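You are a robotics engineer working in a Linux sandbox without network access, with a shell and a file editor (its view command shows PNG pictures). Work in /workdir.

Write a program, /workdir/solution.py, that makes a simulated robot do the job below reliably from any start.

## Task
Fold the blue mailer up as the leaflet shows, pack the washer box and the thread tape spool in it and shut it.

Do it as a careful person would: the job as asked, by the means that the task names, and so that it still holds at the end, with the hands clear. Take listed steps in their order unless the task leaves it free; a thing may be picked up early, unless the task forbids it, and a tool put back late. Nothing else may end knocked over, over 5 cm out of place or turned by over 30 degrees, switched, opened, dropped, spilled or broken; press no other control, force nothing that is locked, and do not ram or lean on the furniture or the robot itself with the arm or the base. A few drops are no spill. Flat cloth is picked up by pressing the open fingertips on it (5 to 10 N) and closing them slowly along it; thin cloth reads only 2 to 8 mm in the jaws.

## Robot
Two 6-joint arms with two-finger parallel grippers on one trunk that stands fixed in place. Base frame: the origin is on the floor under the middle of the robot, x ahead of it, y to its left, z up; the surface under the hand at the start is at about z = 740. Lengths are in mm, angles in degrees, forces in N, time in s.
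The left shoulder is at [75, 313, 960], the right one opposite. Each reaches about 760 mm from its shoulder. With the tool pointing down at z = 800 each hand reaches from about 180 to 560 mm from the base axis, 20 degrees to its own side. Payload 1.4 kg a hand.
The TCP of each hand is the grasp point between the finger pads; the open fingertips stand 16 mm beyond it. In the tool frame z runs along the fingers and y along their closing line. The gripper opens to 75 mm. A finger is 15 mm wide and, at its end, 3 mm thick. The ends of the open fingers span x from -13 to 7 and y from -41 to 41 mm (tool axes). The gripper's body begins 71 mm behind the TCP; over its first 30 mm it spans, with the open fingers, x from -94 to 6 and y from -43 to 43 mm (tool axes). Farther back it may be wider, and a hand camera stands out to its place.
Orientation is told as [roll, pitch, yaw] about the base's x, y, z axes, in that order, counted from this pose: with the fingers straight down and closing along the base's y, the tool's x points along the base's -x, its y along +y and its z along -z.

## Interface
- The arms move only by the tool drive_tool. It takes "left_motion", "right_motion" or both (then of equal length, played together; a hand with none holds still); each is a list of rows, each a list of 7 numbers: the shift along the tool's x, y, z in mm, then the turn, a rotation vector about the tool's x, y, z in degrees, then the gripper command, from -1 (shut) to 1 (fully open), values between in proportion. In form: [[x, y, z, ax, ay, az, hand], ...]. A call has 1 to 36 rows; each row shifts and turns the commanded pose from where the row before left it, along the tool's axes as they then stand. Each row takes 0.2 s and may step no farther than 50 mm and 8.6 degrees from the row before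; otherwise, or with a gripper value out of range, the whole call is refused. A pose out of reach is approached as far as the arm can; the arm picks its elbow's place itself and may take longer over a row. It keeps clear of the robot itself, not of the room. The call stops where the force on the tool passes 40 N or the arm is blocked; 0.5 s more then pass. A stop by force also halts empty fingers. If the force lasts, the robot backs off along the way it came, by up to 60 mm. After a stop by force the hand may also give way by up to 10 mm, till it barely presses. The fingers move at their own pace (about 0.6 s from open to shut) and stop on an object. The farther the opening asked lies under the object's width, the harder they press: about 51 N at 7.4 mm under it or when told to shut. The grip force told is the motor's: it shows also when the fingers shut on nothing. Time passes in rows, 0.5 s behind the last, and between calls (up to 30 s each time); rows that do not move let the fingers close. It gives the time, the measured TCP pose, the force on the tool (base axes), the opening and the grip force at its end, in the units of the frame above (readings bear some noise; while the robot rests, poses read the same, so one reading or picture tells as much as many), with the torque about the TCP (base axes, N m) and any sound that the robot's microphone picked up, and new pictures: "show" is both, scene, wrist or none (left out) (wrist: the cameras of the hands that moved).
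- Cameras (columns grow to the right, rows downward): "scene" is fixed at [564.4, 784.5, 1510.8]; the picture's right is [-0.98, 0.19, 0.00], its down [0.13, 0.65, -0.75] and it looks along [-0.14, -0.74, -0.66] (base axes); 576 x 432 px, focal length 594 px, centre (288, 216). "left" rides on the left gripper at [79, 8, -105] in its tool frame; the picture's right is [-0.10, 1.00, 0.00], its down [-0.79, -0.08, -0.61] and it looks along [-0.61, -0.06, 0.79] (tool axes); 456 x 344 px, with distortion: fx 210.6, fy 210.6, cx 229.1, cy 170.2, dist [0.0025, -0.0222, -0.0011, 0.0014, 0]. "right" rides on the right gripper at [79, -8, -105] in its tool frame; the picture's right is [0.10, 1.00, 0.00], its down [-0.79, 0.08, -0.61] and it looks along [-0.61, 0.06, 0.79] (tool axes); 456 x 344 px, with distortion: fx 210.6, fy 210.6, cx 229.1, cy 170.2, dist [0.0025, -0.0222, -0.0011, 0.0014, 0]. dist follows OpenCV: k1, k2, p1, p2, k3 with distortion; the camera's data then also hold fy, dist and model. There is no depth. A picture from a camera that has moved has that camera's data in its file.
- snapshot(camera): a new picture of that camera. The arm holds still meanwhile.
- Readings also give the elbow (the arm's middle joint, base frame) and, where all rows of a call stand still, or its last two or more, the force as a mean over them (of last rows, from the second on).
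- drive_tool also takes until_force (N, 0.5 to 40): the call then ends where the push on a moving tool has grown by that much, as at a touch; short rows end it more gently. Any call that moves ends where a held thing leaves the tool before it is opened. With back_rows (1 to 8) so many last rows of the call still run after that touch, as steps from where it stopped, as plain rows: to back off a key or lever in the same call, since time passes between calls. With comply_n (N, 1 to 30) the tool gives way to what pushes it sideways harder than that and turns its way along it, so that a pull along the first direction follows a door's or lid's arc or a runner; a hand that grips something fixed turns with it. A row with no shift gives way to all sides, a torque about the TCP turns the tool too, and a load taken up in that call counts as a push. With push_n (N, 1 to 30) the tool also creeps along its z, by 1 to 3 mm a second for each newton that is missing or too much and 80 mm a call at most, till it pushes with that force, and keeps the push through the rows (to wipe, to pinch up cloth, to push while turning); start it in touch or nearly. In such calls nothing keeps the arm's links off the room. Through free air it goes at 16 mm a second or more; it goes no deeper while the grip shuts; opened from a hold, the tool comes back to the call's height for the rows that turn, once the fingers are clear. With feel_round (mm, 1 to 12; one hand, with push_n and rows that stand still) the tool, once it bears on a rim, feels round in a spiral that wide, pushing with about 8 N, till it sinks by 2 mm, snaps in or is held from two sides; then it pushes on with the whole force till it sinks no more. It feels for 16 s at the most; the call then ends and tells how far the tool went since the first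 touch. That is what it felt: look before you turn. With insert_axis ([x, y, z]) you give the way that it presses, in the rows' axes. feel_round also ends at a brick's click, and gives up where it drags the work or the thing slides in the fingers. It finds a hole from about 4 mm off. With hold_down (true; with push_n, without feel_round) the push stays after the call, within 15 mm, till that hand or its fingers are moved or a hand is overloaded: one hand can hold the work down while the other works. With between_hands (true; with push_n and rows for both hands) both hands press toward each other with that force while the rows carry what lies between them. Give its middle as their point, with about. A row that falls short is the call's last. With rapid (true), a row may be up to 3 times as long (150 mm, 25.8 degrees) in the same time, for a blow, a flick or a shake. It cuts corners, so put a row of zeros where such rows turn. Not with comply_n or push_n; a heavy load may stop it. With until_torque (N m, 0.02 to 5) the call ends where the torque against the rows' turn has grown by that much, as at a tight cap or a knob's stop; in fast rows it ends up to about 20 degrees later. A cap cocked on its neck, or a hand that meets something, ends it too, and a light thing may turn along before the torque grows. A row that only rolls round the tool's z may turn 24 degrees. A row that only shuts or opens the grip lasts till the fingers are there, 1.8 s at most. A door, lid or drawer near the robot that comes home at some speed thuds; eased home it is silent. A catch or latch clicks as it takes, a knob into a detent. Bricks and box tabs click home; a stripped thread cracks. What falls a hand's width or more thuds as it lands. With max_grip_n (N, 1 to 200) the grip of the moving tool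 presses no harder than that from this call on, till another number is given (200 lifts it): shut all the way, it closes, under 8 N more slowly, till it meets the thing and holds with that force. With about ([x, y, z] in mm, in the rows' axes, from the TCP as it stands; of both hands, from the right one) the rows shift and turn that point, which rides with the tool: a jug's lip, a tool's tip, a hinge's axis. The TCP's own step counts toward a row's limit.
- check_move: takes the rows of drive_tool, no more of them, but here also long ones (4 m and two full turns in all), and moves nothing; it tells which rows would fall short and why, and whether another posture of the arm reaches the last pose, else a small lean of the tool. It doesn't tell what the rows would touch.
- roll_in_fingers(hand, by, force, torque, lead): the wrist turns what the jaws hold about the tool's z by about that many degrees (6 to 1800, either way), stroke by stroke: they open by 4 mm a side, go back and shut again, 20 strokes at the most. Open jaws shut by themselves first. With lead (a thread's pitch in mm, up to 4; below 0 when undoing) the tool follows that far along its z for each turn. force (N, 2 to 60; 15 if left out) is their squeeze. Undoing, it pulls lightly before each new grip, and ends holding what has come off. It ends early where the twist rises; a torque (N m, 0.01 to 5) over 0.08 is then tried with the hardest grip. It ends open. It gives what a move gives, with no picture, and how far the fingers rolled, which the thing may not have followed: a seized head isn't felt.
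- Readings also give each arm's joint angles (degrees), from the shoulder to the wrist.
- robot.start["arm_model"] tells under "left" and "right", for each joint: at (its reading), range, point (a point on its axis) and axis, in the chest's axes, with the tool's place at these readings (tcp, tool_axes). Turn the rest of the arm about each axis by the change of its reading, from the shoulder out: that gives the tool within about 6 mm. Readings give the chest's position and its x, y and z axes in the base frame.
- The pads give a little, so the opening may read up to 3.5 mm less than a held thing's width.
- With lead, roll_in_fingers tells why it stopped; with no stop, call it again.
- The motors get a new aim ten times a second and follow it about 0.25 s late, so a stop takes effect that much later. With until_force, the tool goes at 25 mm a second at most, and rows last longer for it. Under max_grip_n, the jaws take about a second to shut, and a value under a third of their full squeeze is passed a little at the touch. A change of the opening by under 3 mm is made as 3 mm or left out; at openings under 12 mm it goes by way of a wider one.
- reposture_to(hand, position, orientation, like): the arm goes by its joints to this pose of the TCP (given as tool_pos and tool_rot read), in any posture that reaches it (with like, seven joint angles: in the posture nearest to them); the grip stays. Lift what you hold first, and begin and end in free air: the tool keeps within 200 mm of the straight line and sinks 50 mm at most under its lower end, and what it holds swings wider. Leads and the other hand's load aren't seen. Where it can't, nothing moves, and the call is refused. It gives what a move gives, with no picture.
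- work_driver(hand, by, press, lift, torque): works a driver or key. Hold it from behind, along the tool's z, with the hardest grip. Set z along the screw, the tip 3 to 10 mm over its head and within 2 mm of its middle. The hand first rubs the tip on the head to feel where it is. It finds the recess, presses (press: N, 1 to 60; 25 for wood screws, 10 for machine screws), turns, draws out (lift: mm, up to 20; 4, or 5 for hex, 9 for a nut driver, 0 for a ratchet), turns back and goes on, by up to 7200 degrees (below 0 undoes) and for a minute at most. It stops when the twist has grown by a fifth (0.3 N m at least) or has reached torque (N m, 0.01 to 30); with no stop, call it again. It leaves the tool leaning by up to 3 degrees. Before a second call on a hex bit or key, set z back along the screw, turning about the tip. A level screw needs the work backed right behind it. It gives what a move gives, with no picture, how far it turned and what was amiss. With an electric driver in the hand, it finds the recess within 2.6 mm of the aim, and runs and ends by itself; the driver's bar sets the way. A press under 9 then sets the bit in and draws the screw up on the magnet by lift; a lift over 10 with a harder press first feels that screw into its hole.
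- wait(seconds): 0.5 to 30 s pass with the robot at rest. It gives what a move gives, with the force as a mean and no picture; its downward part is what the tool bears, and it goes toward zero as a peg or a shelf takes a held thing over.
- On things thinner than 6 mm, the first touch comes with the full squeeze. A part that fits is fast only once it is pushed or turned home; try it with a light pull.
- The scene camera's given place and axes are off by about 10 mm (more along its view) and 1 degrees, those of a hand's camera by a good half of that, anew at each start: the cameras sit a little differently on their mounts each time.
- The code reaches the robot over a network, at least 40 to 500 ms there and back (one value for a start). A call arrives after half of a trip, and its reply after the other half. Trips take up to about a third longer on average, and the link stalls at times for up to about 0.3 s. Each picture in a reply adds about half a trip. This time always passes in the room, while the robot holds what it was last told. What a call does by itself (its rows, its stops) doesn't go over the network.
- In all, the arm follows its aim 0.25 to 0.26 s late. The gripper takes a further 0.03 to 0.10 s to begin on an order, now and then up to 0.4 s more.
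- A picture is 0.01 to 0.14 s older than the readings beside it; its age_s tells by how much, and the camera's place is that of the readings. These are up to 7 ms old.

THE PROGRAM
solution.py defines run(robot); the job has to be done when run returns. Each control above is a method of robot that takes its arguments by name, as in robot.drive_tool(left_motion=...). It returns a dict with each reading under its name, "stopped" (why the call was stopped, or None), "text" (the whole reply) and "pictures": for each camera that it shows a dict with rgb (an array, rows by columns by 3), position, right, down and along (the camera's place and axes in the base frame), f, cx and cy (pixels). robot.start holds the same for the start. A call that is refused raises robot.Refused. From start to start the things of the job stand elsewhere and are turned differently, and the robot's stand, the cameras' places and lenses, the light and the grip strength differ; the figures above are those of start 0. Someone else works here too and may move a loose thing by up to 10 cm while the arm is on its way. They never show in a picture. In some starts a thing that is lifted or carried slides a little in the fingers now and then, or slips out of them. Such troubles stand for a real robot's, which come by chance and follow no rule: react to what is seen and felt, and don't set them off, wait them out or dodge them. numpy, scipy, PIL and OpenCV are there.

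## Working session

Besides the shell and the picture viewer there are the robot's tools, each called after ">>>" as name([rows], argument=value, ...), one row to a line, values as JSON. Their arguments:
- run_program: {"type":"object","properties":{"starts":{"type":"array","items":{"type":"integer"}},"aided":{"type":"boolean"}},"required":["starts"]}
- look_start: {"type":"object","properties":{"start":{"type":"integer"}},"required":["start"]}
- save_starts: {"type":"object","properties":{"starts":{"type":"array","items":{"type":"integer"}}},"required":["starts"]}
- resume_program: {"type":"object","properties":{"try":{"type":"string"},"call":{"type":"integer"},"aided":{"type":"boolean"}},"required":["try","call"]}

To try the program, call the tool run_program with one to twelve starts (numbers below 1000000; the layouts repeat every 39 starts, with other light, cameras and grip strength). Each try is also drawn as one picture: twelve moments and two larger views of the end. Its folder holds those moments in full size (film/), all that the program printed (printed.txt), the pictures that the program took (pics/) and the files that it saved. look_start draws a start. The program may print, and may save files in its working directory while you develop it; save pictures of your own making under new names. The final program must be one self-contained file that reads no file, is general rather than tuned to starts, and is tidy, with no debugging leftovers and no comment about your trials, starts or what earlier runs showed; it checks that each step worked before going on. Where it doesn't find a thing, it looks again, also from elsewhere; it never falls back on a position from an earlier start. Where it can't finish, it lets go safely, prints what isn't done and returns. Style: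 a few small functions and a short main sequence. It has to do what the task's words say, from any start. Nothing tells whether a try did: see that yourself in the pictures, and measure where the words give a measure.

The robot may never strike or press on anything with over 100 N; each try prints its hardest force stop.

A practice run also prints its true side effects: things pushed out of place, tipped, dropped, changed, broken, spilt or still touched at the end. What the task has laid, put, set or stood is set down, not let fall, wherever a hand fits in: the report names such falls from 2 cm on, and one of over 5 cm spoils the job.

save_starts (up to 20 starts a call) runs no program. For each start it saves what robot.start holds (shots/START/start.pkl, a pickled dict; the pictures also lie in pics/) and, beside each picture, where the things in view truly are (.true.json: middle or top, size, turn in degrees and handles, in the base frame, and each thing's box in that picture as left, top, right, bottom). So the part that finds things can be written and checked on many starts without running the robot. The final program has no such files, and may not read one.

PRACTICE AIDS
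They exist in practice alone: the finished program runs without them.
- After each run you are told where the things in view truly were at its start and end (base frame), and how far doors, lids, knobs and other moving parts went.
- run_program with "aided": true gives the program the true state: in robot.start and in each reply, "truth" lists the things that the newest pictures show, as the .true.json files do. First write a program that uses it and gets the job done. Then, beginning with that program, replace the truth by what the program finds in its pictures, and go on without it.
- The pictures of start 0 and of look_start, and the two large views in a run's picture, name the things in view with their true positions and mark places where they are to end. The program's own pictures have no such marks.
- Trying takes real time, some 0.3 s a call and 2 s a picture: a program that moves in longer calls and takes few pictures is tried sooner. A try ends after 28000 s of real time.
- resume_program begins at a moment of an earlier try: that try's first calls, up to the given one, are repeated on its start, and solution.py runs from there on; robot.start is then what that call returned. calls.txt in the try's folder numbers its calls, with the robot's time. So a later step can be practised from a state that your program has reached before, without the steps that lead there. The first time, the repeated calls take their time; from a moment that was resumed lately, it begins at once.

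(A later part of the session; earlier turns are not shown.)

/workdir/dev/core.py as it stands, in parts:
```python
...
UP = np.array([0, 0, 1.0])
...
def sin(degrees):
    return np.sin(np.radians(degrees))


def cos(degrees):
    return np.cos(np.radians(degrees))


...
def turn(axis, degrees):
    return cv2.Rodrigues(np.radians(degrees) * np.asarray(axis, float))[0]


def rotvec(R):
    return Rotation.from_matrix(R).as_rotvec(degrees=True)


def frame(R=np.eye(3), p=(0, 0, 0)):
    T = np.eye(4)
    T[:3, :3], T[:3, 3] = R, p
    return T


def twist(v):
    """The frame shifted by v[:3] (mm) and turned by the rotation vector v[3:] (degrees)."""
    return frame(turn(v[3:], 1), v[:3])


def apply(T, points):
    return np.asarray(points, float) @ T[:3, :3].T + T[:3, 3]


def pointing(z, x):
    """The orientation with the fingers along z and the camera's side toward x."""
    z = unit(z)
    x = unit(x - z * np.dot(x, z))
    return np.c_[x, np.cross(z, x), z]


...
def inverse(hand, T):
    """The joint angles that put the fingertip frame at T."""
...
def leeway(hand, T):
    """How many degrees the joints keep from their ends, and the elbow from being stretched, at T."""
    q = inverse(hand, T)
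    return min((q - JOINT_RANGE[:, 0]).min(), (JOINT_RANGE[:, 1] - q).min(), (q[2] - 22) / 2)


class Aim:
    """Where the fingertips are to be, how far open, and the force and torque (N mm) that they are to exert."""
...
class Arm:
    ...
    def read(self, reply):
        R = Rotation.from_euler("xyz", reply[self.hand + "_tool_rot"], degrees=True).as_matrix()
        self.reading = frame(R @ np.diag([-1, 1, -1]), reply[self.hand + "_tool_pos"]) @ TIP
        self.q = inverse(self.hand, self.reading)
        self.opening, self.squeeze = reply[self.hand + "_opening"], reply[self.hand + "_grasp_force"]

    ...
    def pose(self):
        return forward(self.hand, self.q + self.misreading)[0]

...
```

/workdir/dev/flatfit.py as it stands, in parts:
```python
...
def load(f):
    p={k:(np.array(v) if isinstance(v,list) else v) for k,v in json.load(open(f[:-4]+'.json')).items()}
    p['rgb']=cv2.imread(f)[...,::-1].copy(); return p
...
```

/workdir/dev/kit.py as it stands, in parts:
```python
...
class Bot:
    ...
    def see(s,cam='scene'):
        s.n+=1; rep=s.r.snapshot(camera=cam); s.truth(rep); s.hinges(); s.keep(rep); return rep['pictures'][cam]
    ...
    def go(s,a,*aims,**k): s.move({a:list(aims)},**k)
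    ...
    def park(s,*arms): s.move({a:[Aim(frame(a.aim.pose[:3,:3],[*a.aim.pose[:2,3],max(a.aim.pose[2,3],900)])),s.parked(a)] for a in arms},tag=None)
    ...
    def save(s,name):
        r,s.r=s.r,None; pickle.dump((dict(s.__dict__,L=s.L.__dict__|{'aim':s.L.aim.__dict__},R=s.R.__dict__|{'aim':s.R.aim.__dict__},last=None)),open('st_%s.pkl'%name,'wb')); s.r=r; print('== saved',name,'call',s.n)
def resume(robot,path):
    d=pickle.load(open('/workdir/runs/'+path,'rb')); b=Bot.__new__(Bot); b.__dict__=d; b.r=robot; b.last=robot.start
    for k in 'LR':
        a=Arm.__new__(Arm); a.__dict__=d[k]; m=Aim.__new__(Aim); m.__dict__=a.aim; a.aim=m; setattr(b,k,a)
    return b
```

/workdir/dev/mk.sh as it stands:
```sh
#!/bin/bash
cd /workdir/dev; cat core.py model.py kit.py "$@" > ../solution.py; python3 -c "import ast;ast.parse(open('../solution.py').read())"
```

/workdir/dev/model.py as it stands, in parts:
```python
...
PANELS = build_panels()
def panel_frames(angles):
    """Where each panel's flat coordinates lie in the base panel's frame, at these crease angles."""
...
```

>>> resume_program(try="020_start0", call=35, aided=true)

```text
start 0: the program ran to its end; ended at 340 s after 36 calls; force stops 0; side effects: returns is still touched; picture: runs/023_start0/film.png
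truly, at the start (base frame, mm): blue mailer middle [364.0, 16.0, 741.0], turned -137.0 degrees; washer box middle [567.0, 229.0, 749.0], turned -178.0 degrees; blue mailer inside top [366.0, 13.0, 743.0], turned -137.0 degrees; thread tape spool middle [633.0, 96.0, 748.0], turned 35.0 degrees; blue mailer right outer wall middle [278.0, -65.0, 741.0], turned to -0.0 degrees (shut 90.0, open 0.0); blue mailer right wall top middle [254.0, -87.0, 741.0], turned to 0.0 degrees (shut 90.0, open 0.0); blue mailer right front ear middle [229.0, 1.0, 741.0], turned to -0.0 degrees (shut 90.0, open 0.0); blue mailer right inner wall middle [231.0, -109.0, 741.0], turned to 0.0 degrees (shut 90.0, open 0.0); blue mailer right back ear middle [340.0, -118.0, 741.0], turned to 0.0 degrees (shut 90.0, open 0.0); blue mailer front wall middle [307.0, 76.0, 741.0], turned to -0.0 degrees (shut 90.0, open 0.0); blue mailer back wall middle [421.0, -45.0, 741.0], turned to -0.0 degrees (shut 90.0, open 0.0); blue mailer right lid wing middle [405.0, -172.0, 741.0], turned to 0.0 degrees (shut 90.0, open 0.0); blue mailer lid middle [476.0, -104.0, 741.0], turned to -0.0 degrees (shut 90.0, open 0.0); blue mailer left front ear middle [387.0, 149.0, 741.0], turned to -0.0 degrees (shut 90.0, open 0.0); blue mailer left outer wall middle [449.0, 96.0, 741.0], turned to -0.0 degrees (shut 90.0, open 0.0); blue mailer left back ear middle [499.0, 30.0, 741.0], turned to 0.0 degrees (shut 90.0, open 0.0)
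truly, at the end (base frame, mm): blue mailer middle [380.0, 15.0, 741.0], turned -139.0 degrees; washer box middle [567.0, 229.0, 749.0], turned -178.0 degrees; blue mailer inside top [382.0, 12.0, 743.0], turned -139.0 degrees; thread tape spool middle [633.0, 96.0, 748.0], turned 35.0 degrees; blue mailer back wall middle [427.0, -39.0, 764.0], turned to 50.7 degrees (shut 90.0, open 0.0); blue mailer front wall middle [340.0, 61.0, 769.0], turned to 76.5 degrees (shut 90.0, open 0.0); blue mailer right back ear middle [344.0, -110.0, 763.0], turned to 0.1 degrees (shut 90.0, open 0.0); blue mailer right outer wall middle [291.0, -62.0, 742.0], turned to 0.3 degrees (shut 90.0, open 0.0); blue mailer left front ear middle [422.0, 132.0, 768.0], turned to -0.0 degrees (shut 90.0, open 0.0); blue mailer right front ear middle [258.0, -10.0, 768.0], turned to 0.0 degrees (shut 90.0, open 0.0); blue mailer right wall top middle [266.0, -83.0, 742.0], turned to -0.0 degrees (shut 90.0, open 0.0); blue mailer lid middle [461.0, -78.0, 827.0], turned to 0.1 degrees (shut 90.0, open 0.0); blue mailer right lid wing middle [387.0, -143.0, 828.0], turned to 0.2 degrees (shut 90.0, open 0.0); blue mailer right inner wall middle [242.0, -104.0, 742.0], turned to -0.0 degrees (shut 90.0, open 0.0); blue mailer left outer wall middle [468.0, 92.0, 742.0], turned to 0.4 degrees (shut 90.0, open 0.0); blue mailer left back ear middle [508.0, 33.0, 763.0], turned to 0.6 degrees (shut 90.0, open 0.0)
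truly, parts that move: blue mailer right outer wall turns from 90 (shut) to 0 (open) degrees: -0 at the start, -0 to 0.4 on the way, 0.3 at the end; blue mailer right wall top turns from 90 (shut) to 0 (open) degrees: 0 at the start, 0 to 0 on the way, -0 at the end; blue mailer right front ear turns from 90 (shut) to 0 (open) degrees: -0 at the start, -0 to -0 on the way, 0 at the end; blue mailer right inner wall turns from 90 (shut) to 0 (open) degrees: 0 at the start, 0 to 0 on the way, -0 at the end; blue mailer right back ear turns from 90 (shut) to 0 (open) degrees: 0 at the start, 0 to 0.2 on the way, 0.1 at the end; blue mailer front wall turns from 90 (shut) to 0 (open) degrees: -0 at the start, -0 to 129.1 on the way, 76.5 at the end; blue mailer back wall turns from 90 (shut) to 0 (open) degrees: -0 at the start, -0 to 51.1 on the way, 50.7 at the end; blue mailer right lid wing turns from 90 (shut) to 0 (open) degrees: 0 at the start, 0 to 0.3 on the way, 0.2 at the end
#36 hold r p [33.9 26.   2.3] e [ 8.9  1.  -2.7] r [ 0. -2. -0.] F [ -2.2  -0.5 -18.2] o 0.0 g 36.8
       back=51 front=45 [377.0, 15.0, 741.0] -138.0 0
#39 top l p [-28.9 -49.2  24.9] e [  1.1 -18.9 -11.7] r [-4. -0.  1.] F [-1.2  8.1 -6.5] o 0.0 g 39.5
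       back=51 front=100 [377.0, 15.0, 741.0] -138.0 0
free 88.2 []
       back=51 front=51 [377.0, 15.0, 741.0] -138.0 0
#43 top l p [-28.7 -48.5  23.9] e [  1.3 -18.1 -12.6] r [-4. -1.  1.] F [-0.3  4.6 -2.4] o 0.0 g 39.4
       back=51 front=102 [377.0, 15.0, 741.0] -138.0 0
free 98.2 [5]
       back=51 front=58 [377.0, 15.0, 741.0] -139.0 0
#48 top l p [-28.9 -27.6  39.9] e [1.1 2.8 3.3] r [ 0.  0. -0.] F [-1.   6.  -6.1] o 0.0 g 39.3
       back=51 front=125 [377.0, 15.0, 741.0] -139.0 0
free 113.1 [10]
       back=51 front=74 [377.0, 15.0, 741.0] -139.0 0
#53 top l p [-29.  -25.7  40.6] e [1.  4.7 4.1] r [ 1. -0. -0.] F [-0.4  3.  -3.2] o 0.0 g 39.2
       back=51 front=126 [377.0, 15.0, 741.0] -139.0 0
free 148.0 [30]
       back=51 front=75 [378.0, 15.0, 741.0] -139.0 0
#58 top l p [-29.9 -18.5  47.4] e [ 0.1 11.9 10.8] r [ 3.  0. -0.] F [-0.2  1.8 -3.4] o 0.0 g 39.2
       back=51 front=128 [378.0, 15.0, 741.0] -139.0 0
free 213.5 [30, 30]
       back=51 front=76 [379.0, 15.0, 741.0] -139.0 0
#64 top l p [-30.7 -18.9  47. ] e [-0.7 11.5 10.5] r [ 3.  0. -0.] F [ 0.1  1.  -2.1] o 0.0 g 39.9
       back=51 front=128 [379.0, 15.0, 741.0] -139.0 0
free 340.1 [30, 30, 30, 30]
       back=51 front=76 [380.0, 15.0, 741.0] -139.0 0
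```

```bash
cd /workdir/dev
cat > feas.py <<'E'
exec(open('core.py').read())
def P(p,u,cam): return frame(pointing(-np.array(u,float),np.array(cam,float)),p)
def wall(w,th,s): 
    B=np.array([[s,0,0],[0,-w*sin(th),cos(th)],[0,w*cos(th),sin(th)]]).T
    return lambda p,psi:P(B@p+[0,w*53.9,1.5],B@[sin(psi),0,cos(psi)],B@[-cos(psi),0,sin(psi)])
prim={}
for h,s in(('right',1),('left',-1)):
    o='left' if s>0 else 'right'
    for w,n in((-1,'F'),(1,'B')):
        prim['over'+n+h[0]]=[(h,wall(w,th,s)([105,0,35],30)) for th in(68,100,138)]
        prim['ear'+n+h[0]]=[(h,wall(w,81,s)(p,50)) for p in([124,-45,28],[76,0,28],[55,10,28])]
    prim['hold'+h[0]]=[(h,P([s*45,0,3],[s*.7,-.1,.7],[0,-1,0]))]
    prim['roll'+h[0]]=[(h,frame(p=[s*88,0,0])@frame(turn([0,s,0],r))@frame(p=[-s*88,0,0])@P([0,-57,25],[0,-.1,1],[-s,0,0])) for r in(0,30,65)]
    prim['hem'+h[0]]=[(h,P([s*185,0,12],[s*.77,0,.64],[0,-1,0])),(h,P([s*60,0,98],[s*.4,-.45,.8],[0,-1,0])),(h,P([s*85,0,15],[0,-.5,.87],[0,-1,0]))]
    prim['wing'+h[0]]=[(h,wall(1,85,s)(p,58)) for p in([118,-45,110],[70,0,110],[45,10,110])]
    prim['flap'+h[0]]=[(h,wall(1,85,s)([50,0,120],55)),(o,P([-s*50,75,205],[-s*.3,-.25,.93],[0,-1,0])),(o,P([-s*50,10,160],[-s*.3,-.25,.93],[0,-1,0]))]
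    prim['shut'+h[0]]=[(h,P([0,20,160],[0,-.1,1],[s,0,0])),(h,P([0,-45,70],[0,-.45,1],[s,0,0]))]
    prim['put'+h[0]]=[(h,P([s*30,5,8],[0,0,1],[-s,0,0]))]
PTS=np.array([[79,0,-121,20],[-94,0,-100,30],[-44,0,-182,45],[-44,0,-140,40.]])
def score(M,k):
    o=[];c=[]
    for h,T in prim[k]:
        T=M@T; o.append(leeway(h,T)); c.append((apply(T,PTS[:,:3])[:,0]-PTS[:,3]).min())
    return min(o),min(c)
if __name__=='__main__':
    print(' '*14,' '.join('%7s'%k for k in prim))
    for x,y,yaw in((400,0,-90),(380,0,-90),(420,-20,-90),(450,-40,-90),(400,0,-105),(420,0,-105),(450,-40,-105),(420,0,-120),(450,-40,-120),(450,0,-135)):
        M=frame(turn(UP,yaw),[x,y,740]); print('%4d %4d %4d'%(x,y,yaw),' '.join('%3.0f/%3.0f'%score(M,k) for k in prim))
E
python3 feas.py
```

```text
                overFr   earFr  overBr   earBr   holdr   rollr    hemr   wingr   flapr   shutr    putr  overFl   earFl  overBl   earBl   holdl   rolll    heml   wingl   flapl   shutl    putl
 400    0  -90   4/237   6/239  17/282  11/416  45/289 -16/280  38/251   8/414  10/283   8/235  -5/360   4/237   6/239  17/282  11/416  45/289 -16/280  38/251   8/414  10/283   8/235  -5/360
 380    0  -90   9/217   5/219  16/262  10/396  48/269 -18/260  38/231   7/394   9/263  12/215  -7/340   9/217   5/219  16/262  10/396  48/269 -18/260  38/231   7/394   9/263  12/215  -7/340
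 420  -20  -90  -3/257  12/259  12/302  16/436  43/309 -12/300  36/271  13/434  13/303   8/255  -1/380  -1/257   3/259  14/302   8/436  42/309 -16/300  38/271   4/434   6/303  -6/255  -6/380
 450  -40  -90 -14/287  18/289  -5/332   8/466  38/339  -6/330  29/301  10/464  -4/333   4/285   3/410 -13/287   1/289  -5/332   5/466  36/339 -15/330  33/301   1/464   4/333  -5/285  -6/410
 400    0 -105 -15/181 -19/168  -1/224 -12/357  47/260 -34/216  39/232 -17/354 -13/307   3/251 -22/341 -31/288  33/303 -13/328  -4/465  35/325   3/293  20/278 -10/463  20/266  12/228  11/372
 420    0 -105 -13/201 -18/188  -1/244 -11/377  50/280 -32/236  39/252 -16/374 -13/327  -7/271 -20/361 -32/308  34/323 -13/348  -4/485  32/345   5/313  14/298 -11/483  14/286   7/248  12/392
 450  -40 -105  -2/231  -8/218   7/274  -2/407  47/310 -25/266  38/282  -7/404  -4/357  -7/301 -13/391 -31/338  27/353 -11/378  -4/515  24/375   3/343   0/328  -5/513  -4/316  -4/278  10/422
 420    0 -120 -40/156 -44/129 -21/195 -33/315  41/259 -51/182  22/193 -37/311 -33/324  -8/279 -37/332 -35/344  28/375 -18/380 -13/509  17/384  12/301 -13/331 -22/509 -17/276  12/249  25/380
 450  -40 -120 -29/186 -32/159 -12/225 -25/345  45/289 -44/212  32/223 -29/341 -25/354  -8/309 -30/362 -35/374  23/405 -16/410 -11/539  -4/414  12/331 -10/361 -19/539 -13/306  -4/279  12/410
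 450    0 -135 -62/156 -59/117 -41/188 -51/281  39/278 -61/171  10/178 -52/276 -50/296  -8/307 -53/336 -37/413 -18/449 -21/443 -21/548  -4/454 -32/325 -21/399 -30/551 -27/305   8/289  13/399
```

```bash
cd /workdir/dev; cat > ops.py <<'E'
HAND={1:'R',-1:'L'}
def aim(F,p,wrist,camera,gap=0,other=None,force=(0,0,0),torque=(0,0,0),pace=20):
    A=F[:3,:3]; R=pointing(-A@wrist,A@camera); p=apply(F,p)
    if other is not None: p=p+R[:,1]*np.sign(R[:,1]@A@other)*gap/2
    return Aim(frame(R,p),gap,A@force,np.linalg.det(A)*A@torque,pace)
def back_off(a,d,gap=None,pace=30): return Aim(a.pose@frame(p=[0,0,-d]),a.gap if gap is None else gap,pace=pace)
def shifted(a,d,gap=None,pace=30): return Aim(frame(p=d)@a.pose,a.gap if gap is None else gap,pace=pace)
def regap(a,gap): return Aim(a.pose,gap,a.load[:3],a.load[3:])
def sided(M,s): return M@np.diag([s,1,1,1])
def walled(M,s,w,th): return sided(M,s)@frame(np.array([[1,0,0],[0,-w*sin(th),w*cos(th)],[0,cos(th),sin(th)]]),[0,w*53.9,1.5])
def travel(b,a,to,z=990):
    b.go(a,shifted(a.aim,[0,0,max(0,z-a.aim.pose[2,3])],pace=45),shifted(to,[0,0,max(0,z-to.pose[2,3])],pace=45),to,tag=None)
def wait(b,t): b.r.wait(seconds=t); b.n+=1
def look(b):
    b.see(); b.M=b.Mt
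def hold(b,a,F,p,wrist,camera,N=10):
    at=lambda z,**k:aim(F,[*p,z],wrist,camera,**k)
    travel(b,a,back_off(at(12),70),z=900); b.go(a,at(9),at(5,force=[0,0,-N]),tag='hold')
def unhold(b,a): b.go(a,shifted(a.aim,[0,0,6],pace=8),back_off(shifted(a.aim,[0,0,12]),80),tag=None); b.park(a)
ray=lambda a:np.array([0,-cos(a),sin(a)])
def swing(b,top=116):
    L,R,M=b.L,b.R,b.M; x=-45
    hold(b,R,M,[55,84],[.3,.68,.66],[1,0,0],N=11)
    def hook(al,F=0):
        n=np.array([0,sin(al),cos(al)])
        return aim(M,np.array([x,53.9,1.5])+165.8*ray(al)-1.5*n-25*ray(max(al,55)),ray(55),[-1,0,0],55,UP,F*n,pace=14)
    a=hook(0); o=lambda d,**k:shifted(a,M[:3,:3]@d,**k)
    b.go(L,shifted(aim(M,[x,-110,0],ray(80),[-1,0,0],55),[0,0,150],pace=40),o([0,-28,45]),o([0,-28,-6],pace=15),o([0,0,-6],pace=10),*[hook(al,.6+al/130) for al in np.linspace(10,top,10)],show='scene',tag='top')
    wait(b,6); b.go(L,hook(100),hook(85),hook(72),tag=None); unhold(b,R)
def lower(b,W):
    L,M=b.L,b.M; x=-45
    def grip(M,al,phi,gap=0,press=0,T=0,h=20): return aim(M,np.array([x,53.9,1.5])+107.8*ray(al)+h*ray(phi),ray(phi),[-1,0,0],gap,force=[0,0,-press],torque=[-T,0,0],pace=14)
    b.go(L,grip(M,66,64,55),grip(M,66,64,20),grip(M,66,64),grip(M,66,64),show='scene',tag='pinch')
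    b.go(L,*[grip(M,al,62,press=1) for al in (50,35,20)],grip(M,0,65,press=2,T=100),grip(M,0,85,press=2,T=130),show='scene',tag='low')
    D=inv(M)@W; v=np.r_[D[:3,3],rotvec(D[:3,:3])]
    b.go(L,*[grip(M@twist(v*t),0,85+12*t,press=2,T=130) for t in (.25,.5,.75,1)],show='scene',tag='carry'); wait(b,3)
    b.go(L,grip(W,0,60,press=1),grip(W,0,60,gap=30),back_off(grip(W,0,60,gap=30),70),tag=None); b.park(L)
def overfold(b,w,s=1,top=138):
    a=getattr(b,HAND[s]); M=b.M; rest=b.ang['back' if w>0 else 'front']
    def at(th,gap=0,T=0):
        F=walled(M,s,w,th); down=F[:3,:3].T@[0,0,-T/108-1*(T>0)]
        return aim(F,[104,0,33],[sin(30),0,cos(30)],[-1,0,0],gap,force=down,torque=np.array([-T,0,0])+np.cross([0,0,-33],down),pace=14)
    t0=rest+6
    travel(b,a,back_off(at(t0,40),75),z=900); b.go(a,at(t0,40),at(t0),at(t0),show='wrist',tag='pinch')
    b.go(a,*[at(th,T=4*(th-max(rest,th/2))) for th in np.linspace(t0+15,top,5)],show='both',tag='top'); wait(b,7); b.see()
    b.go(a,at(110,T=100),at(84),at(84,30),back_off(at(84,30),75),tag=None)
def ear(b,s,w):
    a=getattr(b,HAND[s]); F=walled(b.M,s,w,b.ang['back' if w>0 else 'front']); u=[sin(48),0,cos(48)]
    def at(th,gap=70,r=38,f=0,o=0):
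        n=np.array([-sin(th),cos(th),0]); c=np.array([85+r*cos(th),r*sin(th),28])-(1.5+o)*n
        return aim(F,c+[4*sin(min(th,90)),-4*max(cos(th),0),0],u,[-1,0,0],gap,[0,-1,0],f*n,pace=14)
    travel(b,a,back_off(at(0,o=12),70),z=900)
    b.go(a,at(0,o=12),*[at(th,f=th/65) for th in (25,50,75,100)],show='both',tag='sweep')
    b.go(a,at(120,45,f=1.2),at(135,33),at(150,22.5),show='both',tag='squeeze'); wait(b,6)
    b.go(a,at(135,40),at(110,50),at(80,50,o=6),back_off(at(80,50,o=6),70),tag=None); b.see()
E
cat > e12.py <<'E'
def run(robot):
    b=resume(robot,'013_start0/st_cal.pkl'); L,R=b.L,b.R
    swing(b); lower(b,frame(turn(UP,-90),[400,0,740])); look(b); b.save('low')
    overfold(b,-1); look(b); overfold(b,1); b.park(R); look(b); b.save('walls')
    hold(b,L,sided(b.M,-1),[40,0],[.7,-.1,.7],[0,-1,0]); ear(b,1,-1); ear(b,1,1); b.park(R); unhold(b,L); look(b); b.save('ears1')
E
./mk.sh ops.py e12.py
```

```text
(no output)
```

>>> resume_program(try="013_start0", call=20, aided=true)

```text
start 0: the program ran to its end; ended at 183 s after 48 calls; force stops 2, the hardest at 65 N; side effects: none; picture: runs/024_start0/film.png
truly, at the start (base frame, mm): blue mailer middle [364.0, 16.0, 741.0], turned -137.0 degrees; washer box middle [567.0, 229.0, 749.0], turned -178.0 degrees; blue mailer inside top [366.0, 13.0, 743.0], turned -137.0 degrees; thread tape spool middle [633.0, 96.0, 748.0], turned 35.0 degrees; blue mailer right outer wall middle [278.0, -65.0, 741.0], turned to -0.0 degrees (shut 90.0, open 0.0); blue mailer right wall top middle [254.0, -87.0, 741.0], turned to 0.0 degrees (shut 90.0, open 0.0); blue mailer right front ear middle [229.0, 1.0, 741.0], turned to -0.0 degrees (shut 90.0, open 0.0); blue mailer right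 inner wall middle [231.0, -109.0, 741.0], turned to 0.0 degrees (shut 90.0, open 0.0); blue mailer right back ear middle [340.0, -118.0, 741.0], turned to 0.0 degrees (shut 90.0, open 0.0); blue mailer front wall middle [307.0, 76.0, 741.0], turned to -0.0 degrees (shut 90.0, open 0.0); blue mailer back wall middle [421.0, -45.0, 741.0], turned to -0.0 degrees (shut 90.0, open 0.0); blue mailer right lid wing middle [405.0, -172.0, 741.0], turned to 0.0 degrees (shut 90.0, open 0.0); blue mailer lid middle [476.0, -104.0, 741.0], turned to -0.0 degrees (shut 90.0, open 0.0); blue mailer left front ear middle [387.0, 149.0, 741.0], turned to -0.0 degrees (shut 90.0, open 0.0); blue mailer left outer wall middle [449.0, 96.0, 741.0], turned to -0.0 degrees (shut 90.0, open 0.0); blue mailer left back ear middle [499.0, 30.0, 741.0], turned to 0.0 degrees (shut 90.0, open 0.0)
truly, at the end (base frame, mm): blue mailer middle [409.0, 10.0, 741.0], turned -94.0 degrees; washer box middle [567.0, 229.0, 749.0], turned -178.0 degrees; blue mailer inside top [413.0, 9.0, 743.0], turned -94.0 degrees; thread tape spool middle [633.0, 96.0, 748.0], turned 35.0 degrees; blue mailer right lid wing middle [507.0, -97.0, 840.0], turned to 0.9 degrees (shut 90.0, open 0.0); blue mailer right back ear middle [467.0, -104.0, 766.0], turned to -0.1 degrees (shut 90.0, open 0.0); blue mailer right inner wall middle [395.0, -171.0, 742.0], turned to -0.0 degrees (shut 90.0, open 0.0); blue mailer right wall top middle [397.0, -140.0, 742.0], turned to 0.5 degrees (shut 90.0, open 0.0); blue mailer right outer wall middle [400.0, -108.0, 742.0], turned to 0.0 degrees (shut 90.0, open 0.0); blue mailer lid middle [515.0, 1.0, 839.0], turned to -0.4 degrees (shut 90.0, open 0.0); blue mailer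 tuck flap middle [551.0, -2.0, 907.0], turned to -0.0 degrees (shut 90.0, open 0.0); blue mailer back wall middle [476.0, 4.0, 767.0], turned to 62.2 degrees (shut 90.0, open 0.0); blue mailer right front ear middle [329.0, -93.0, 763.0], turned to -1.0 degrees (shut 90.0, open 0.0); blue mailer front wall middle [337.0, 15.0, 764.0], turned to 51.0 degrees (shut 90.0, open 0.0); leaflet middle [720.0, -302.0, 873.0], turned -129.0 degrees; blue mailer left lid wing middle [523.0, 99.0, 839.0], turned to -1.4 degrees (shut 90.0, open 0.0)
truly, parts that move: blue mailer right outer wall turns from 90 (shut) to 0 (open) degrees: -0 at the start, -0.2 to 1.9 on the way, 0 at the end; blue mailer right wall top turns from 90 (shut) to 0 (open) degrees: 0 at the start, 0 to 0.5 on the way, 0.5 at the end; blue mailer right front ear turns from 90 (shut) to 0 (open) degrees: -0 at the start, -1.1 to -0 on the way, -1 at the end; blue mailer right inner wall turns from 90 (shut) to 0 (open) degrees: 0 at the start, 0 to 0 on the way, -0 at the end; blue mailer right back ear turns from 90 (shut) to 0 (open) degrees: 0 at the start, -2.7 to 0.2 on the way, -0.1 at the end; blue mailer front wall turns from 90 (shut) to 0 (open) degrees: -0 at the start, -0 to 93.3 on the way, 51 at the end; blue mailer back wall turns from 90 (shut) to 0 (open) degrees: -0 at the start, -0 to 137 on the way, 62.2 at the end; blue mailer right lid wing turns from 90 (shut) to 0 (open) degrees: 0 at the start, 0 to 0.9 on the way, 0.9 at the end
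 [-1.  1. -0.] F [-0.7  0.6 -2. ] o 2.2 g 50.7
       back=63 front=51 [403.0, 6.0, 742.0] -93.0 0
#45 top r p [103.8  29.4  23.9] e [-0.2  0.   0.3] r [0. 0. 0.] F [-1.   1.4 -4.1] o 2.2 g 50.8
       back=136 front=51 [403.0, 6.0, 745.0] -93.0 2
       Lbackear=-4 Rbackear=-3 back=137 front=51 [404.0, 5.0, 745.0] -93.0 2
       back=137 front=51 [404.0, 7.0, 741.0] -91.0 0
== saved walls call 50
#52 hold l p [-45.    0.4  -2.1] e [-5.   0.4 -7.1] r [-0.  2.  1.] F [ 0.1  0.  -7.1] o 0.0 g 35.2
  !! None [('right hand out of reach, approached as far as the arm can', "row 22 (row 22: the arm would meet the robot's body; short by 8.0 mm and 0.0 degrees)")]
  !leeway right [  7.4  68.2 160.8 -94.2  47.6  98.8]
  !! None [('right hand out of reach, approached as far as the arm can', "row 1 (row 1: the arm would meet the robot's body; short by 15.0 mm and 1.0 degrees)")]
#54 sweep r p [ 174.9 -139.1   42.6] e [0. 0. 0.] r [0. 0. 0.] F [ 2.5 -1.5  1.1] o 71.0 g 0.0
       Lbackear=-4 back=62 front=51 [406.0, 7.0, 741.0] -95.0 0
  !! stopped in row 3 (right hand): the force on the tool passed its limit at 65 N (the readings are from after the stop); the commanded pose is now the measured one []
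#55 squeeze r p [ 175.  -134.6   36. ] e [0. 0. 0.] r [0. 0. 0.] F [ 2.7 -1.6  1.4] o 65.5 g 0.1
       back=61 front=51 [406.0, 7.0, 742.0] -95.0 0
  !! stopped in row 2 (right hand): the force on the tool passed its limit at 40 N (the readings are from after the stop); the commanded pose is now the measured one []
       back=61 front=51 [406.0, 7.0, 742.0] -95.0 0
  !leeway right [ -4.   81.4  13.8 116.4  43.5  86.2]
  !leeway right [ -4.   93.9  13.8 103.9  43.5  86.2]
  !! None [('right hand out of reach, approached as far as the arm can', 'row 14 (row 14: joint 4 at its end (1 is at the shoulder); short by 17.0 mm and 4.0 degrees)')]
#60 sweep r p [89.5 80.3 45.9] e [ 5.6 15.3 18.6] r [ 4.  1. -1.] F [-4.3 -1.4 -1.6] o 70.8 g 0.0
       back=61 front=51 [407.0, 7.0, 741.0] -95.0 0
#61 squeeze r p [61.4 62.9 35.1] e [4.6 3.5 4.7] r [-0. -1. -1.] F [-2.1 -0.1 -0.6] o 22.2 g 0.0
       back=62 front=51 [410.0, 8.0, 742.0] -93.0 0
       back=62 front=51 [409.0, 10.0, 742.0] -94.0 0
  !leeway right [-1.9 61.  53.1 95.5 42.4 88.9]
  !! None [('right hand out of reach, approached as far as the arm can', 'row 2 (row 2: joint 4 at its end (1 is at the shoulder); short by 11.0 mm and 1.0 degrees)')]
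       back=62 front=51 [409.0, 10.0, 741.0] -94.0 0
== saved ears1 call 68
```

```bash
cd /workdir/dev; head -32 ../runs/024_start0/printed.txt | cut -c1-200; ls ../runs/024_start0/ | grep ^v | tr '\n' ' '
```

```text
#22 hold r p [58.2 86.7  2. ] e [ 3.2  2.7 -3. ] r [ 1. -1.  0.] F [ -0.5  -0.6 -10.6] o 0.0 g 39.4
#24 top l p [-46.  135.9 144. ] e [-1.  -0.9 -0.5] r [-0.  0.  0.] F [ 0.2  1.7 -1.3] o 54.0 g 0.3
       back=114 front=4 [417.0, -40.0, 791.0] -137.0 114
#29 pinch l p [-44.5  -1.9 116.1] e [ 0.5 -3.2 -1.9] r [-0. -0.  0.] F [-0.   0.2 -0.1] o 2.0 g 51.1
       back=62 [385.0, -5.0, 790.0] -138.0 62
#30 low l p [-42.2 -54.6  21.8] e [2.8 1.1 0.4] r [ 0. -0. -1.] F [-0.5 -0.8 -2.1] o 2.0 g 51.2
       back=56 front=82 [366.0, 16.0, 743.0] -138.0 2
#31 carry l p [ -7.6 -27.6  21. ] e [ 0.9  4.1 -0.3] r [ 1.  0. -1.] F [ 0.5 -1.  -2.5] o 2.0 g 50.9
       back=57 front=93 [404.0, -4.0, 743.0] -92.0 2
       back=57 front=93 [400.0, 3.0, 741.0] -91.0 0
== saved low call 35
#37 pinch r p [105.7 -52.   31.4] e [ 1.7 -3.4 -2.6] r [-1. -0.  0.] F [-0.3  0.1 -0. ] o 0.0 g 39.6
       back=57 front=52 [400.0, 3.0, 741.0] -91.0 0
#38 top r p [108.1 -30.1  13.3] e [  4.1  -0.7 -10.3] r [ 1. -2.  1.] F [ 0.1 -0.   0.7] o 0.0 g 39.1
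       back=57 front=52 [400.0, 3.0, 741.0] -91.0 0
       back=57 front=52 [400.0, 3.0, 741.0] -91.0 0
       back=57 front=51 [399.0, 3.0, 741.0] -91.0 0
  !leeway right [  3.4  75.7  13.8 114.9  58.1  94.7]
  !leeway right [ 3.4 73.4 34.4 96.5 58.1 94.7]
  !! None [('right hand out of reach, approached as far as the arm can', 'row 8 (row 8: joint 4 at its end (1 is at the shoulder); short by 23.0 mm and 6.0 degrees)')]
#44 pinch r p [103.3  68.8  32.3] e [-0.7  0.   1.3] r [-1.  1. -0.] F [-0.7  0.6 -2. ] o 2.2 g 50.7
       back=63 front=51 [403.0, 6.0, 742.0] -93.0 0
#45 top r p [103.8  29.4  23.9] e [-0.2  0.   0.3] r [0. 0. 0.] F [-1.   1.4 -4.1] o 2.2 g 50.8
       back=136 front=51 [403.0, 6.0, 745.0] -93.0 2
       Lbackear=-4 Rbackear=-3 back=137 front=51 [404.0, 5.0, 745.0] -93.0 2
       back=137 front=51 [404.0, 7.0, 741.0] -91.0 0
== saved walls call 50
#52 hold l p [-45.    0.4  -2.1] e [-5.   0.4 -7.1] r [-0.  2.  1.] F [ 0.1  0.  -7.1] o 0.0 g 35.2
  !! None [('right hand out of reach, approached as far as the arm can', "row 22 (row 22: the arm would meet the robot's body; short by 8.0 mm and 0.0 degrees)")]
  !leeway right [  7.4  68.2 160.8 -94.2  47.6  98.8]
  !! None [('right hand out of reach, approached as far as the arm can', "row 1 (row 1: the arm would meet the robot's body; short by 15.0 mm and 1.0 degrees)")]
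#54 sweep r p [ 174.9 -139.1   42.6] e [0. 0. 0.] r [0. 0. 0.] F [ 2.5 -1.5  1.1] o 71.0 g 0.0
v024_scene.pkl v029_scene.pkl v030_scene.pkl v031_scene.pkl v035_scene.pkl v037_right.pkl v038_right.pkl v038_scene.pkl v040_scene.pkl v042_scene.pkl v044_right.pkl v045_right.pkl v045_scene.pkl v047_scene.pkl v050_scene.pkl v054_right.pkl v054_scene.pkl v055_right.pkl v055_scene.pkl v058_scene.pkl v060_right.pkl v060_scene.pkl v061_right.pkl v061_scene.pkl v064_scene.pkl v068_scene.pkl 
```

View /workdir/runs/024_start0/film.png

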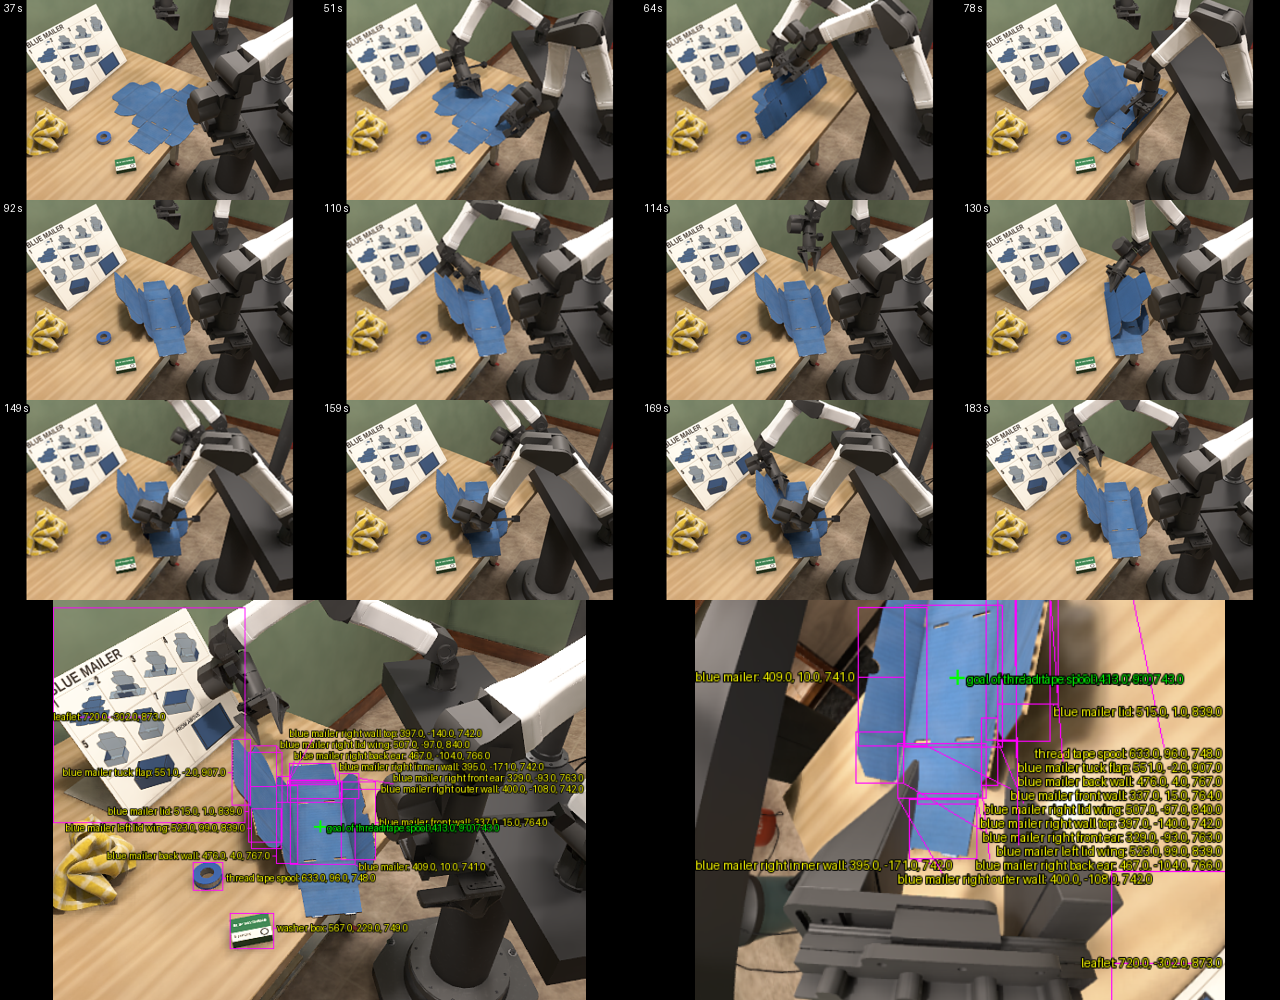

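```bash
cd /workdir/dev
cat > chk.py <<'E'
import os
os.chdir('/workdir/dev')
exec(open('core.py').read()); exec(open('model.py').read()); exec(open('ops.py').read())
np.set_printoptions(precision=0,suppress=True,linewidth=200)
def handpts(gap):
    D=[0,2,8,16,26,36,46,56,72,87]; TH=[3,3.4,4.5,5.9,7.6,11.6,15.8,20,24,24]; XM=[-4,-6,-12,-20.6,-28.8,-37,-45.6,-54,-68,-68]
    P={'tip':[],'fing':[]}
    for d in np.arange(0,88,3.):
        for x in np.linspace(np.interp(d,D,XM),6,7):
            for y in (0,np.interp(d,D,TH)*np.interp(x,[np.interp(d,D,XM),6],[.5,1])):
                for s in(-1,1): P['tip' if d<25 else 'fing'].append([x,s*(gap/2+y),-d])
    g=np.mgrid[-94:7:10,-43:44:8.6,-117:-86:10].reshape(3,-1).T; P['palm']=g
    a=np.arange(0,360,20); P['cyl']=[[-44+32*cos(t),32*sin(t),-d] for t in a for d in range(117,190,12)]
    S=np.array([[cos(t)*cos(e),sin(t)*cos(e),sin(e)] for t in a for e in(-60,-30,0,30,60)])
    P['wrist']=S*55+[-44,0,-190]; P['cam']=np.r_[S*20+[84,0,-128],np.linspace([-10,0,-150],[80,0,-135],8)]
    return {k:np.array(v,float) for k,v in P.items()}
def dist(X,poly):
    poly=np.array(poly,float); a=poly; b=np.roll(poly,-1,0); p=X[:,None,:2]
    t=np.clip(((p-a)*(b-a)).sum(-1)/((b-a)**2).sum(-1),0,1); d=np.linalg.norm(p-a-t[...,None]*(b-a),axis=-1).min(1)
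    ins=(((a[:,1]>p[...,1])!=(b[:,1]>p[...,1]))&(p[...,0]<(b[:,0]-a[:,0])*(p[...,1]-a[:,1])/(b[:,1]-a[:,1]+1e-12)+a[:,0])).sum(1)%2==1
    return np.hypot(np.where(ins,0,d),np.maximum(abs(X[:,2]-1.5)-1.5,0))
def chk(hand,a,M,ang,tag='',near=12,others=()):
    H={k:apply(a.pose,v) for k,v in handpts(a.gap or 0).items()}; fr=panel_frames(ang); out=[]
    for k,X in H.items():
        L=apply(inv(M),X); r=sorted((dist(apply(inv(fr[n]),L),PANELS[n][3]).min(),n) for n in PANELS)
        out+=['%s:%s=%.0f'%(k,n,d) for d,n in r[:3] if d<(near if k!='tip' else 5)]
        if L[:,2].min()<near and k!='tip': out.append('%s:table=%.0f'%(k,L[:,2].min()))
    X=np.vstack(list(H.values()))
    for o in others:
        Y=np.vstack([apply(o.pose,v) for v in handpts(o.gap or 0).values()]); from scipy.spatial import cKDTree; out.append('OTHER=%.0f'%cKDTree(Y).query(X)[0].min())
    print('%-10s'%tag,hand[0],inverse(hand,a.pose),'lee %.0f minx %.0f '%(leeway(hand,a.pose),X[:,0].min()),' '.join(out))
def both(**k):
    d={}
    for n,v in k.items():
        if n in PANELS: d[n]=v
        else: d[n+'R']=d[n+'L']=v
    return d
W=frame(turn(UP,-90),[400,0,740])
E
cat > t7.py <<'E'
exec(open('/workdir/dev/chk.py').read())
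M=W
print('overfold')
for w,n in((-1,'front'),(1,'back')):
  for th in(60,100,138):
    ang=dict(front=82 if w>0 else 55,back=57); ang[n]=th
    a=aim(walled(M,1,w,th),[104,0,33],[sin(30),0,cos(30)],[-1,0,0],40 if th==60 else 3); chk('right',a,M,ang,'%s%d'%(n,th))
    if th==60: chk('right',back_off(a,60),M,ang,' off')
print('hold'); ang=dict(front=81,back=80)
for u,c in(([.7,-.1,.7],[0,-1,0]),([.7,-.1,.7],[1,0,0]),([.55,-.1,.8],[-1,0,0]),([.55,-.4,.7],[0,-1,0]),([.55,-.3,.75],[.7,-.7,0])):
    H=aim(sided(M,-1),[40,0,3],u,c); chk('left',H,M,ang,str(u)); chk('left',H,M,dict(ang,fearL=88,bearL=88),' ears')
H=aim(sided(M,-1),[40,0,3],[.7,-.1,.7],[1,0,0])
print('ears')
for w,n in((-1,'fearR'),(1,'bearR')):
  F=walled(M,1,w,81)
  for th,gap in((0,70),(50,70),(100,70),(150,22.5)):
    nn=np.array([-sin(th),cos(th),0]); c=np.array([85+38*cos(th),38*sin(th),28])-1.5*nn
    a=aim(F,c+[4*sin(min(th,90)),-4*max(cos(th),0),0],[sin(48),0,cos(48)],[-1,0,0],gap,[0,-1,0]); chk('right',a,M,dict(ang,**{n:th}),n+str(th),others=[H])
    if th==0: chk('right',back_off(a,60),M,ang,' off')
E
python3 t7.py
```

```text
overfold
front60    r [ 18.  26. 160. -44.  70. 107.] lee 11 minx 204  
 off       r [ 12.   3. 167. -25.  66. 101.] lee 8 minx 178  
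front100   r [ 12.  34. 121.  28.  59. 104.] lee 14 minx 314  tip:fearR=0 fing:fearR=6
front138   r [ 9. 68. 72. 84. 53. 98.] lee 4 minx 363  tip:fearR=0 fing:fearR=6 palm:table=11
back60     r [ 8. 75. 47. 84. 56. 98.] lee 4 minx 447  cam:flap=2
 off       r [  4.  86.  14. 108.  58.  94.] lee -20 minx 473  
back100    r [ 10.  38. 114.  12.  62. 102.] lee 16 minx 369  tip:bearR=0 fing:bearR=6 fing:wingR=11 cam:flap=2
back138    r [ 14.  43. 147. -62.  71. 100.] lee 18 minx 269  tip:bearR=0 fing:bearR=6 fing:wingR=11 palm:fearR=8 palm:table=11 cam:flap=2
hold
[0.7, -0.1, 0.7] l [ 19.  45. 112.  -3.  51.  31.] lee 45 minx 284  tip:base=0 fing:bearL=1 fing:wingL=3 fing:back=7 palm:wingL=0 palm:lid=2 palm:bearL=3 cyl:wingL=7
 ears      l [ 19.  45. 112.  -3.  51.  31.] lee 45 minx 284  tip:base=0 fing:bearL=0 fing:fearL=0 fing:wingL=3 palm:wingL=0 palm:lid=2 cyl:wingL=7
[0.7, -0.1, 0.7] l [ 27.  36. 123.  -9.  55. -56.] lee 50 minx 322  tip:base=0 palm:fearL=10
 ears      l [ 27.  36. 123.  -9.  55. -56.] lee 50 minx 322  tip:base=0 fing:bearL=0 fing:fearL=0 palm:fearL=11
[0.55, -0.1, 0.8] l [ 20.  42. 122.  -4.  61. 113.] lee 5 minx 329  tip:base=0 fing:base=5 fing:outerL=7 fing:table=8 palm:fearL=10
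 ears      l [ 20.  42. 122.  -4.  61. 113.] lee 5 minx 329  tip:base=0 fing:bearL=0 fing:fearL=0 fing:base=5 fing:table=8 palm:fearL=10
[0.55, -0.4, 0.7] l [ 26.  37. 130. -28.  71.  41.] lee 45 minx 251  tip:base=0
 ears      l [ 26.  37. 130. -28.  71.  41.] lee 45 minx 251  tip:base=0 fing:bearL=0 fing:fearL=0 palm:fearL=5
[0.55, -0.3, 0.75] l [ 30.  35. 124. -14.  70.  -4.] lee 51 minx 286  tip:base=0 palm:lid=8 palm:wingL=8
 ears      l [ 30.  35. 124. -14.  70.  -4.] lee 51 minx 286  tip:base=0 fing:fearL=1 fing:bearL=11 palm:lid=8 palm:wingL=8 palm:fearL=9
ears
fearR0     r [  3.  36. 149. -18.  43.  94.] lee 24 minx 232  tip:fearR=0 fing:fearR=10 palm:table=5 OTHER=165
 off       r [ -8.  25. 147.   8.  41.  77.] lee 28 minx 226  
fearR50    r [  5.  37. 142. -13.  43.  97.] lee 21 minx 263  tip:fearR=0 palm:table=9 OTHER=149
fearR100   r [ 11.  37. 140. -18.  45. 105.] lee 13 minx 275  tip:fearR=0 palm:table=11 OTHER=118
fearR150   r [ 16.  38. 139. -21.  47. 112.] lee 6 minx 281  tip:fearR=0 tip:front=1 fing:front=1 fing:fearR=1 OTHER=94
bearR0     r [ 2. 65. 75. 47. 42. 92.] lee 26 minx 448  tip:bearR=0 fing:bearR=10 palm:table=5 OTHER=168
 off       r [-4. 63. 69. 61. 43. 84.] lee 24 minx 455  
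bearR50    r [ 3. 58. 88. 39. 42. 94.] lee 24 minx 418  tip:bearR=0 palm:table=9 OTHER=150
bearR100   r [  7.  55.  94.  32.  41. 101.] lee 17 minx 406  tip:bearR=0 palm:table=11 OTHER=119
bearR150   r [ 11.  54.  97.  26.  41. 107.] lee 11 minx 405  tip:back=0 tip:bearR=0 fing:back=0 fing:wingR=0 fing:bearR=0 palm:wingR=1 cam:lid=6 cam:flap=6 cam:wingR=7 OTHER=97
```

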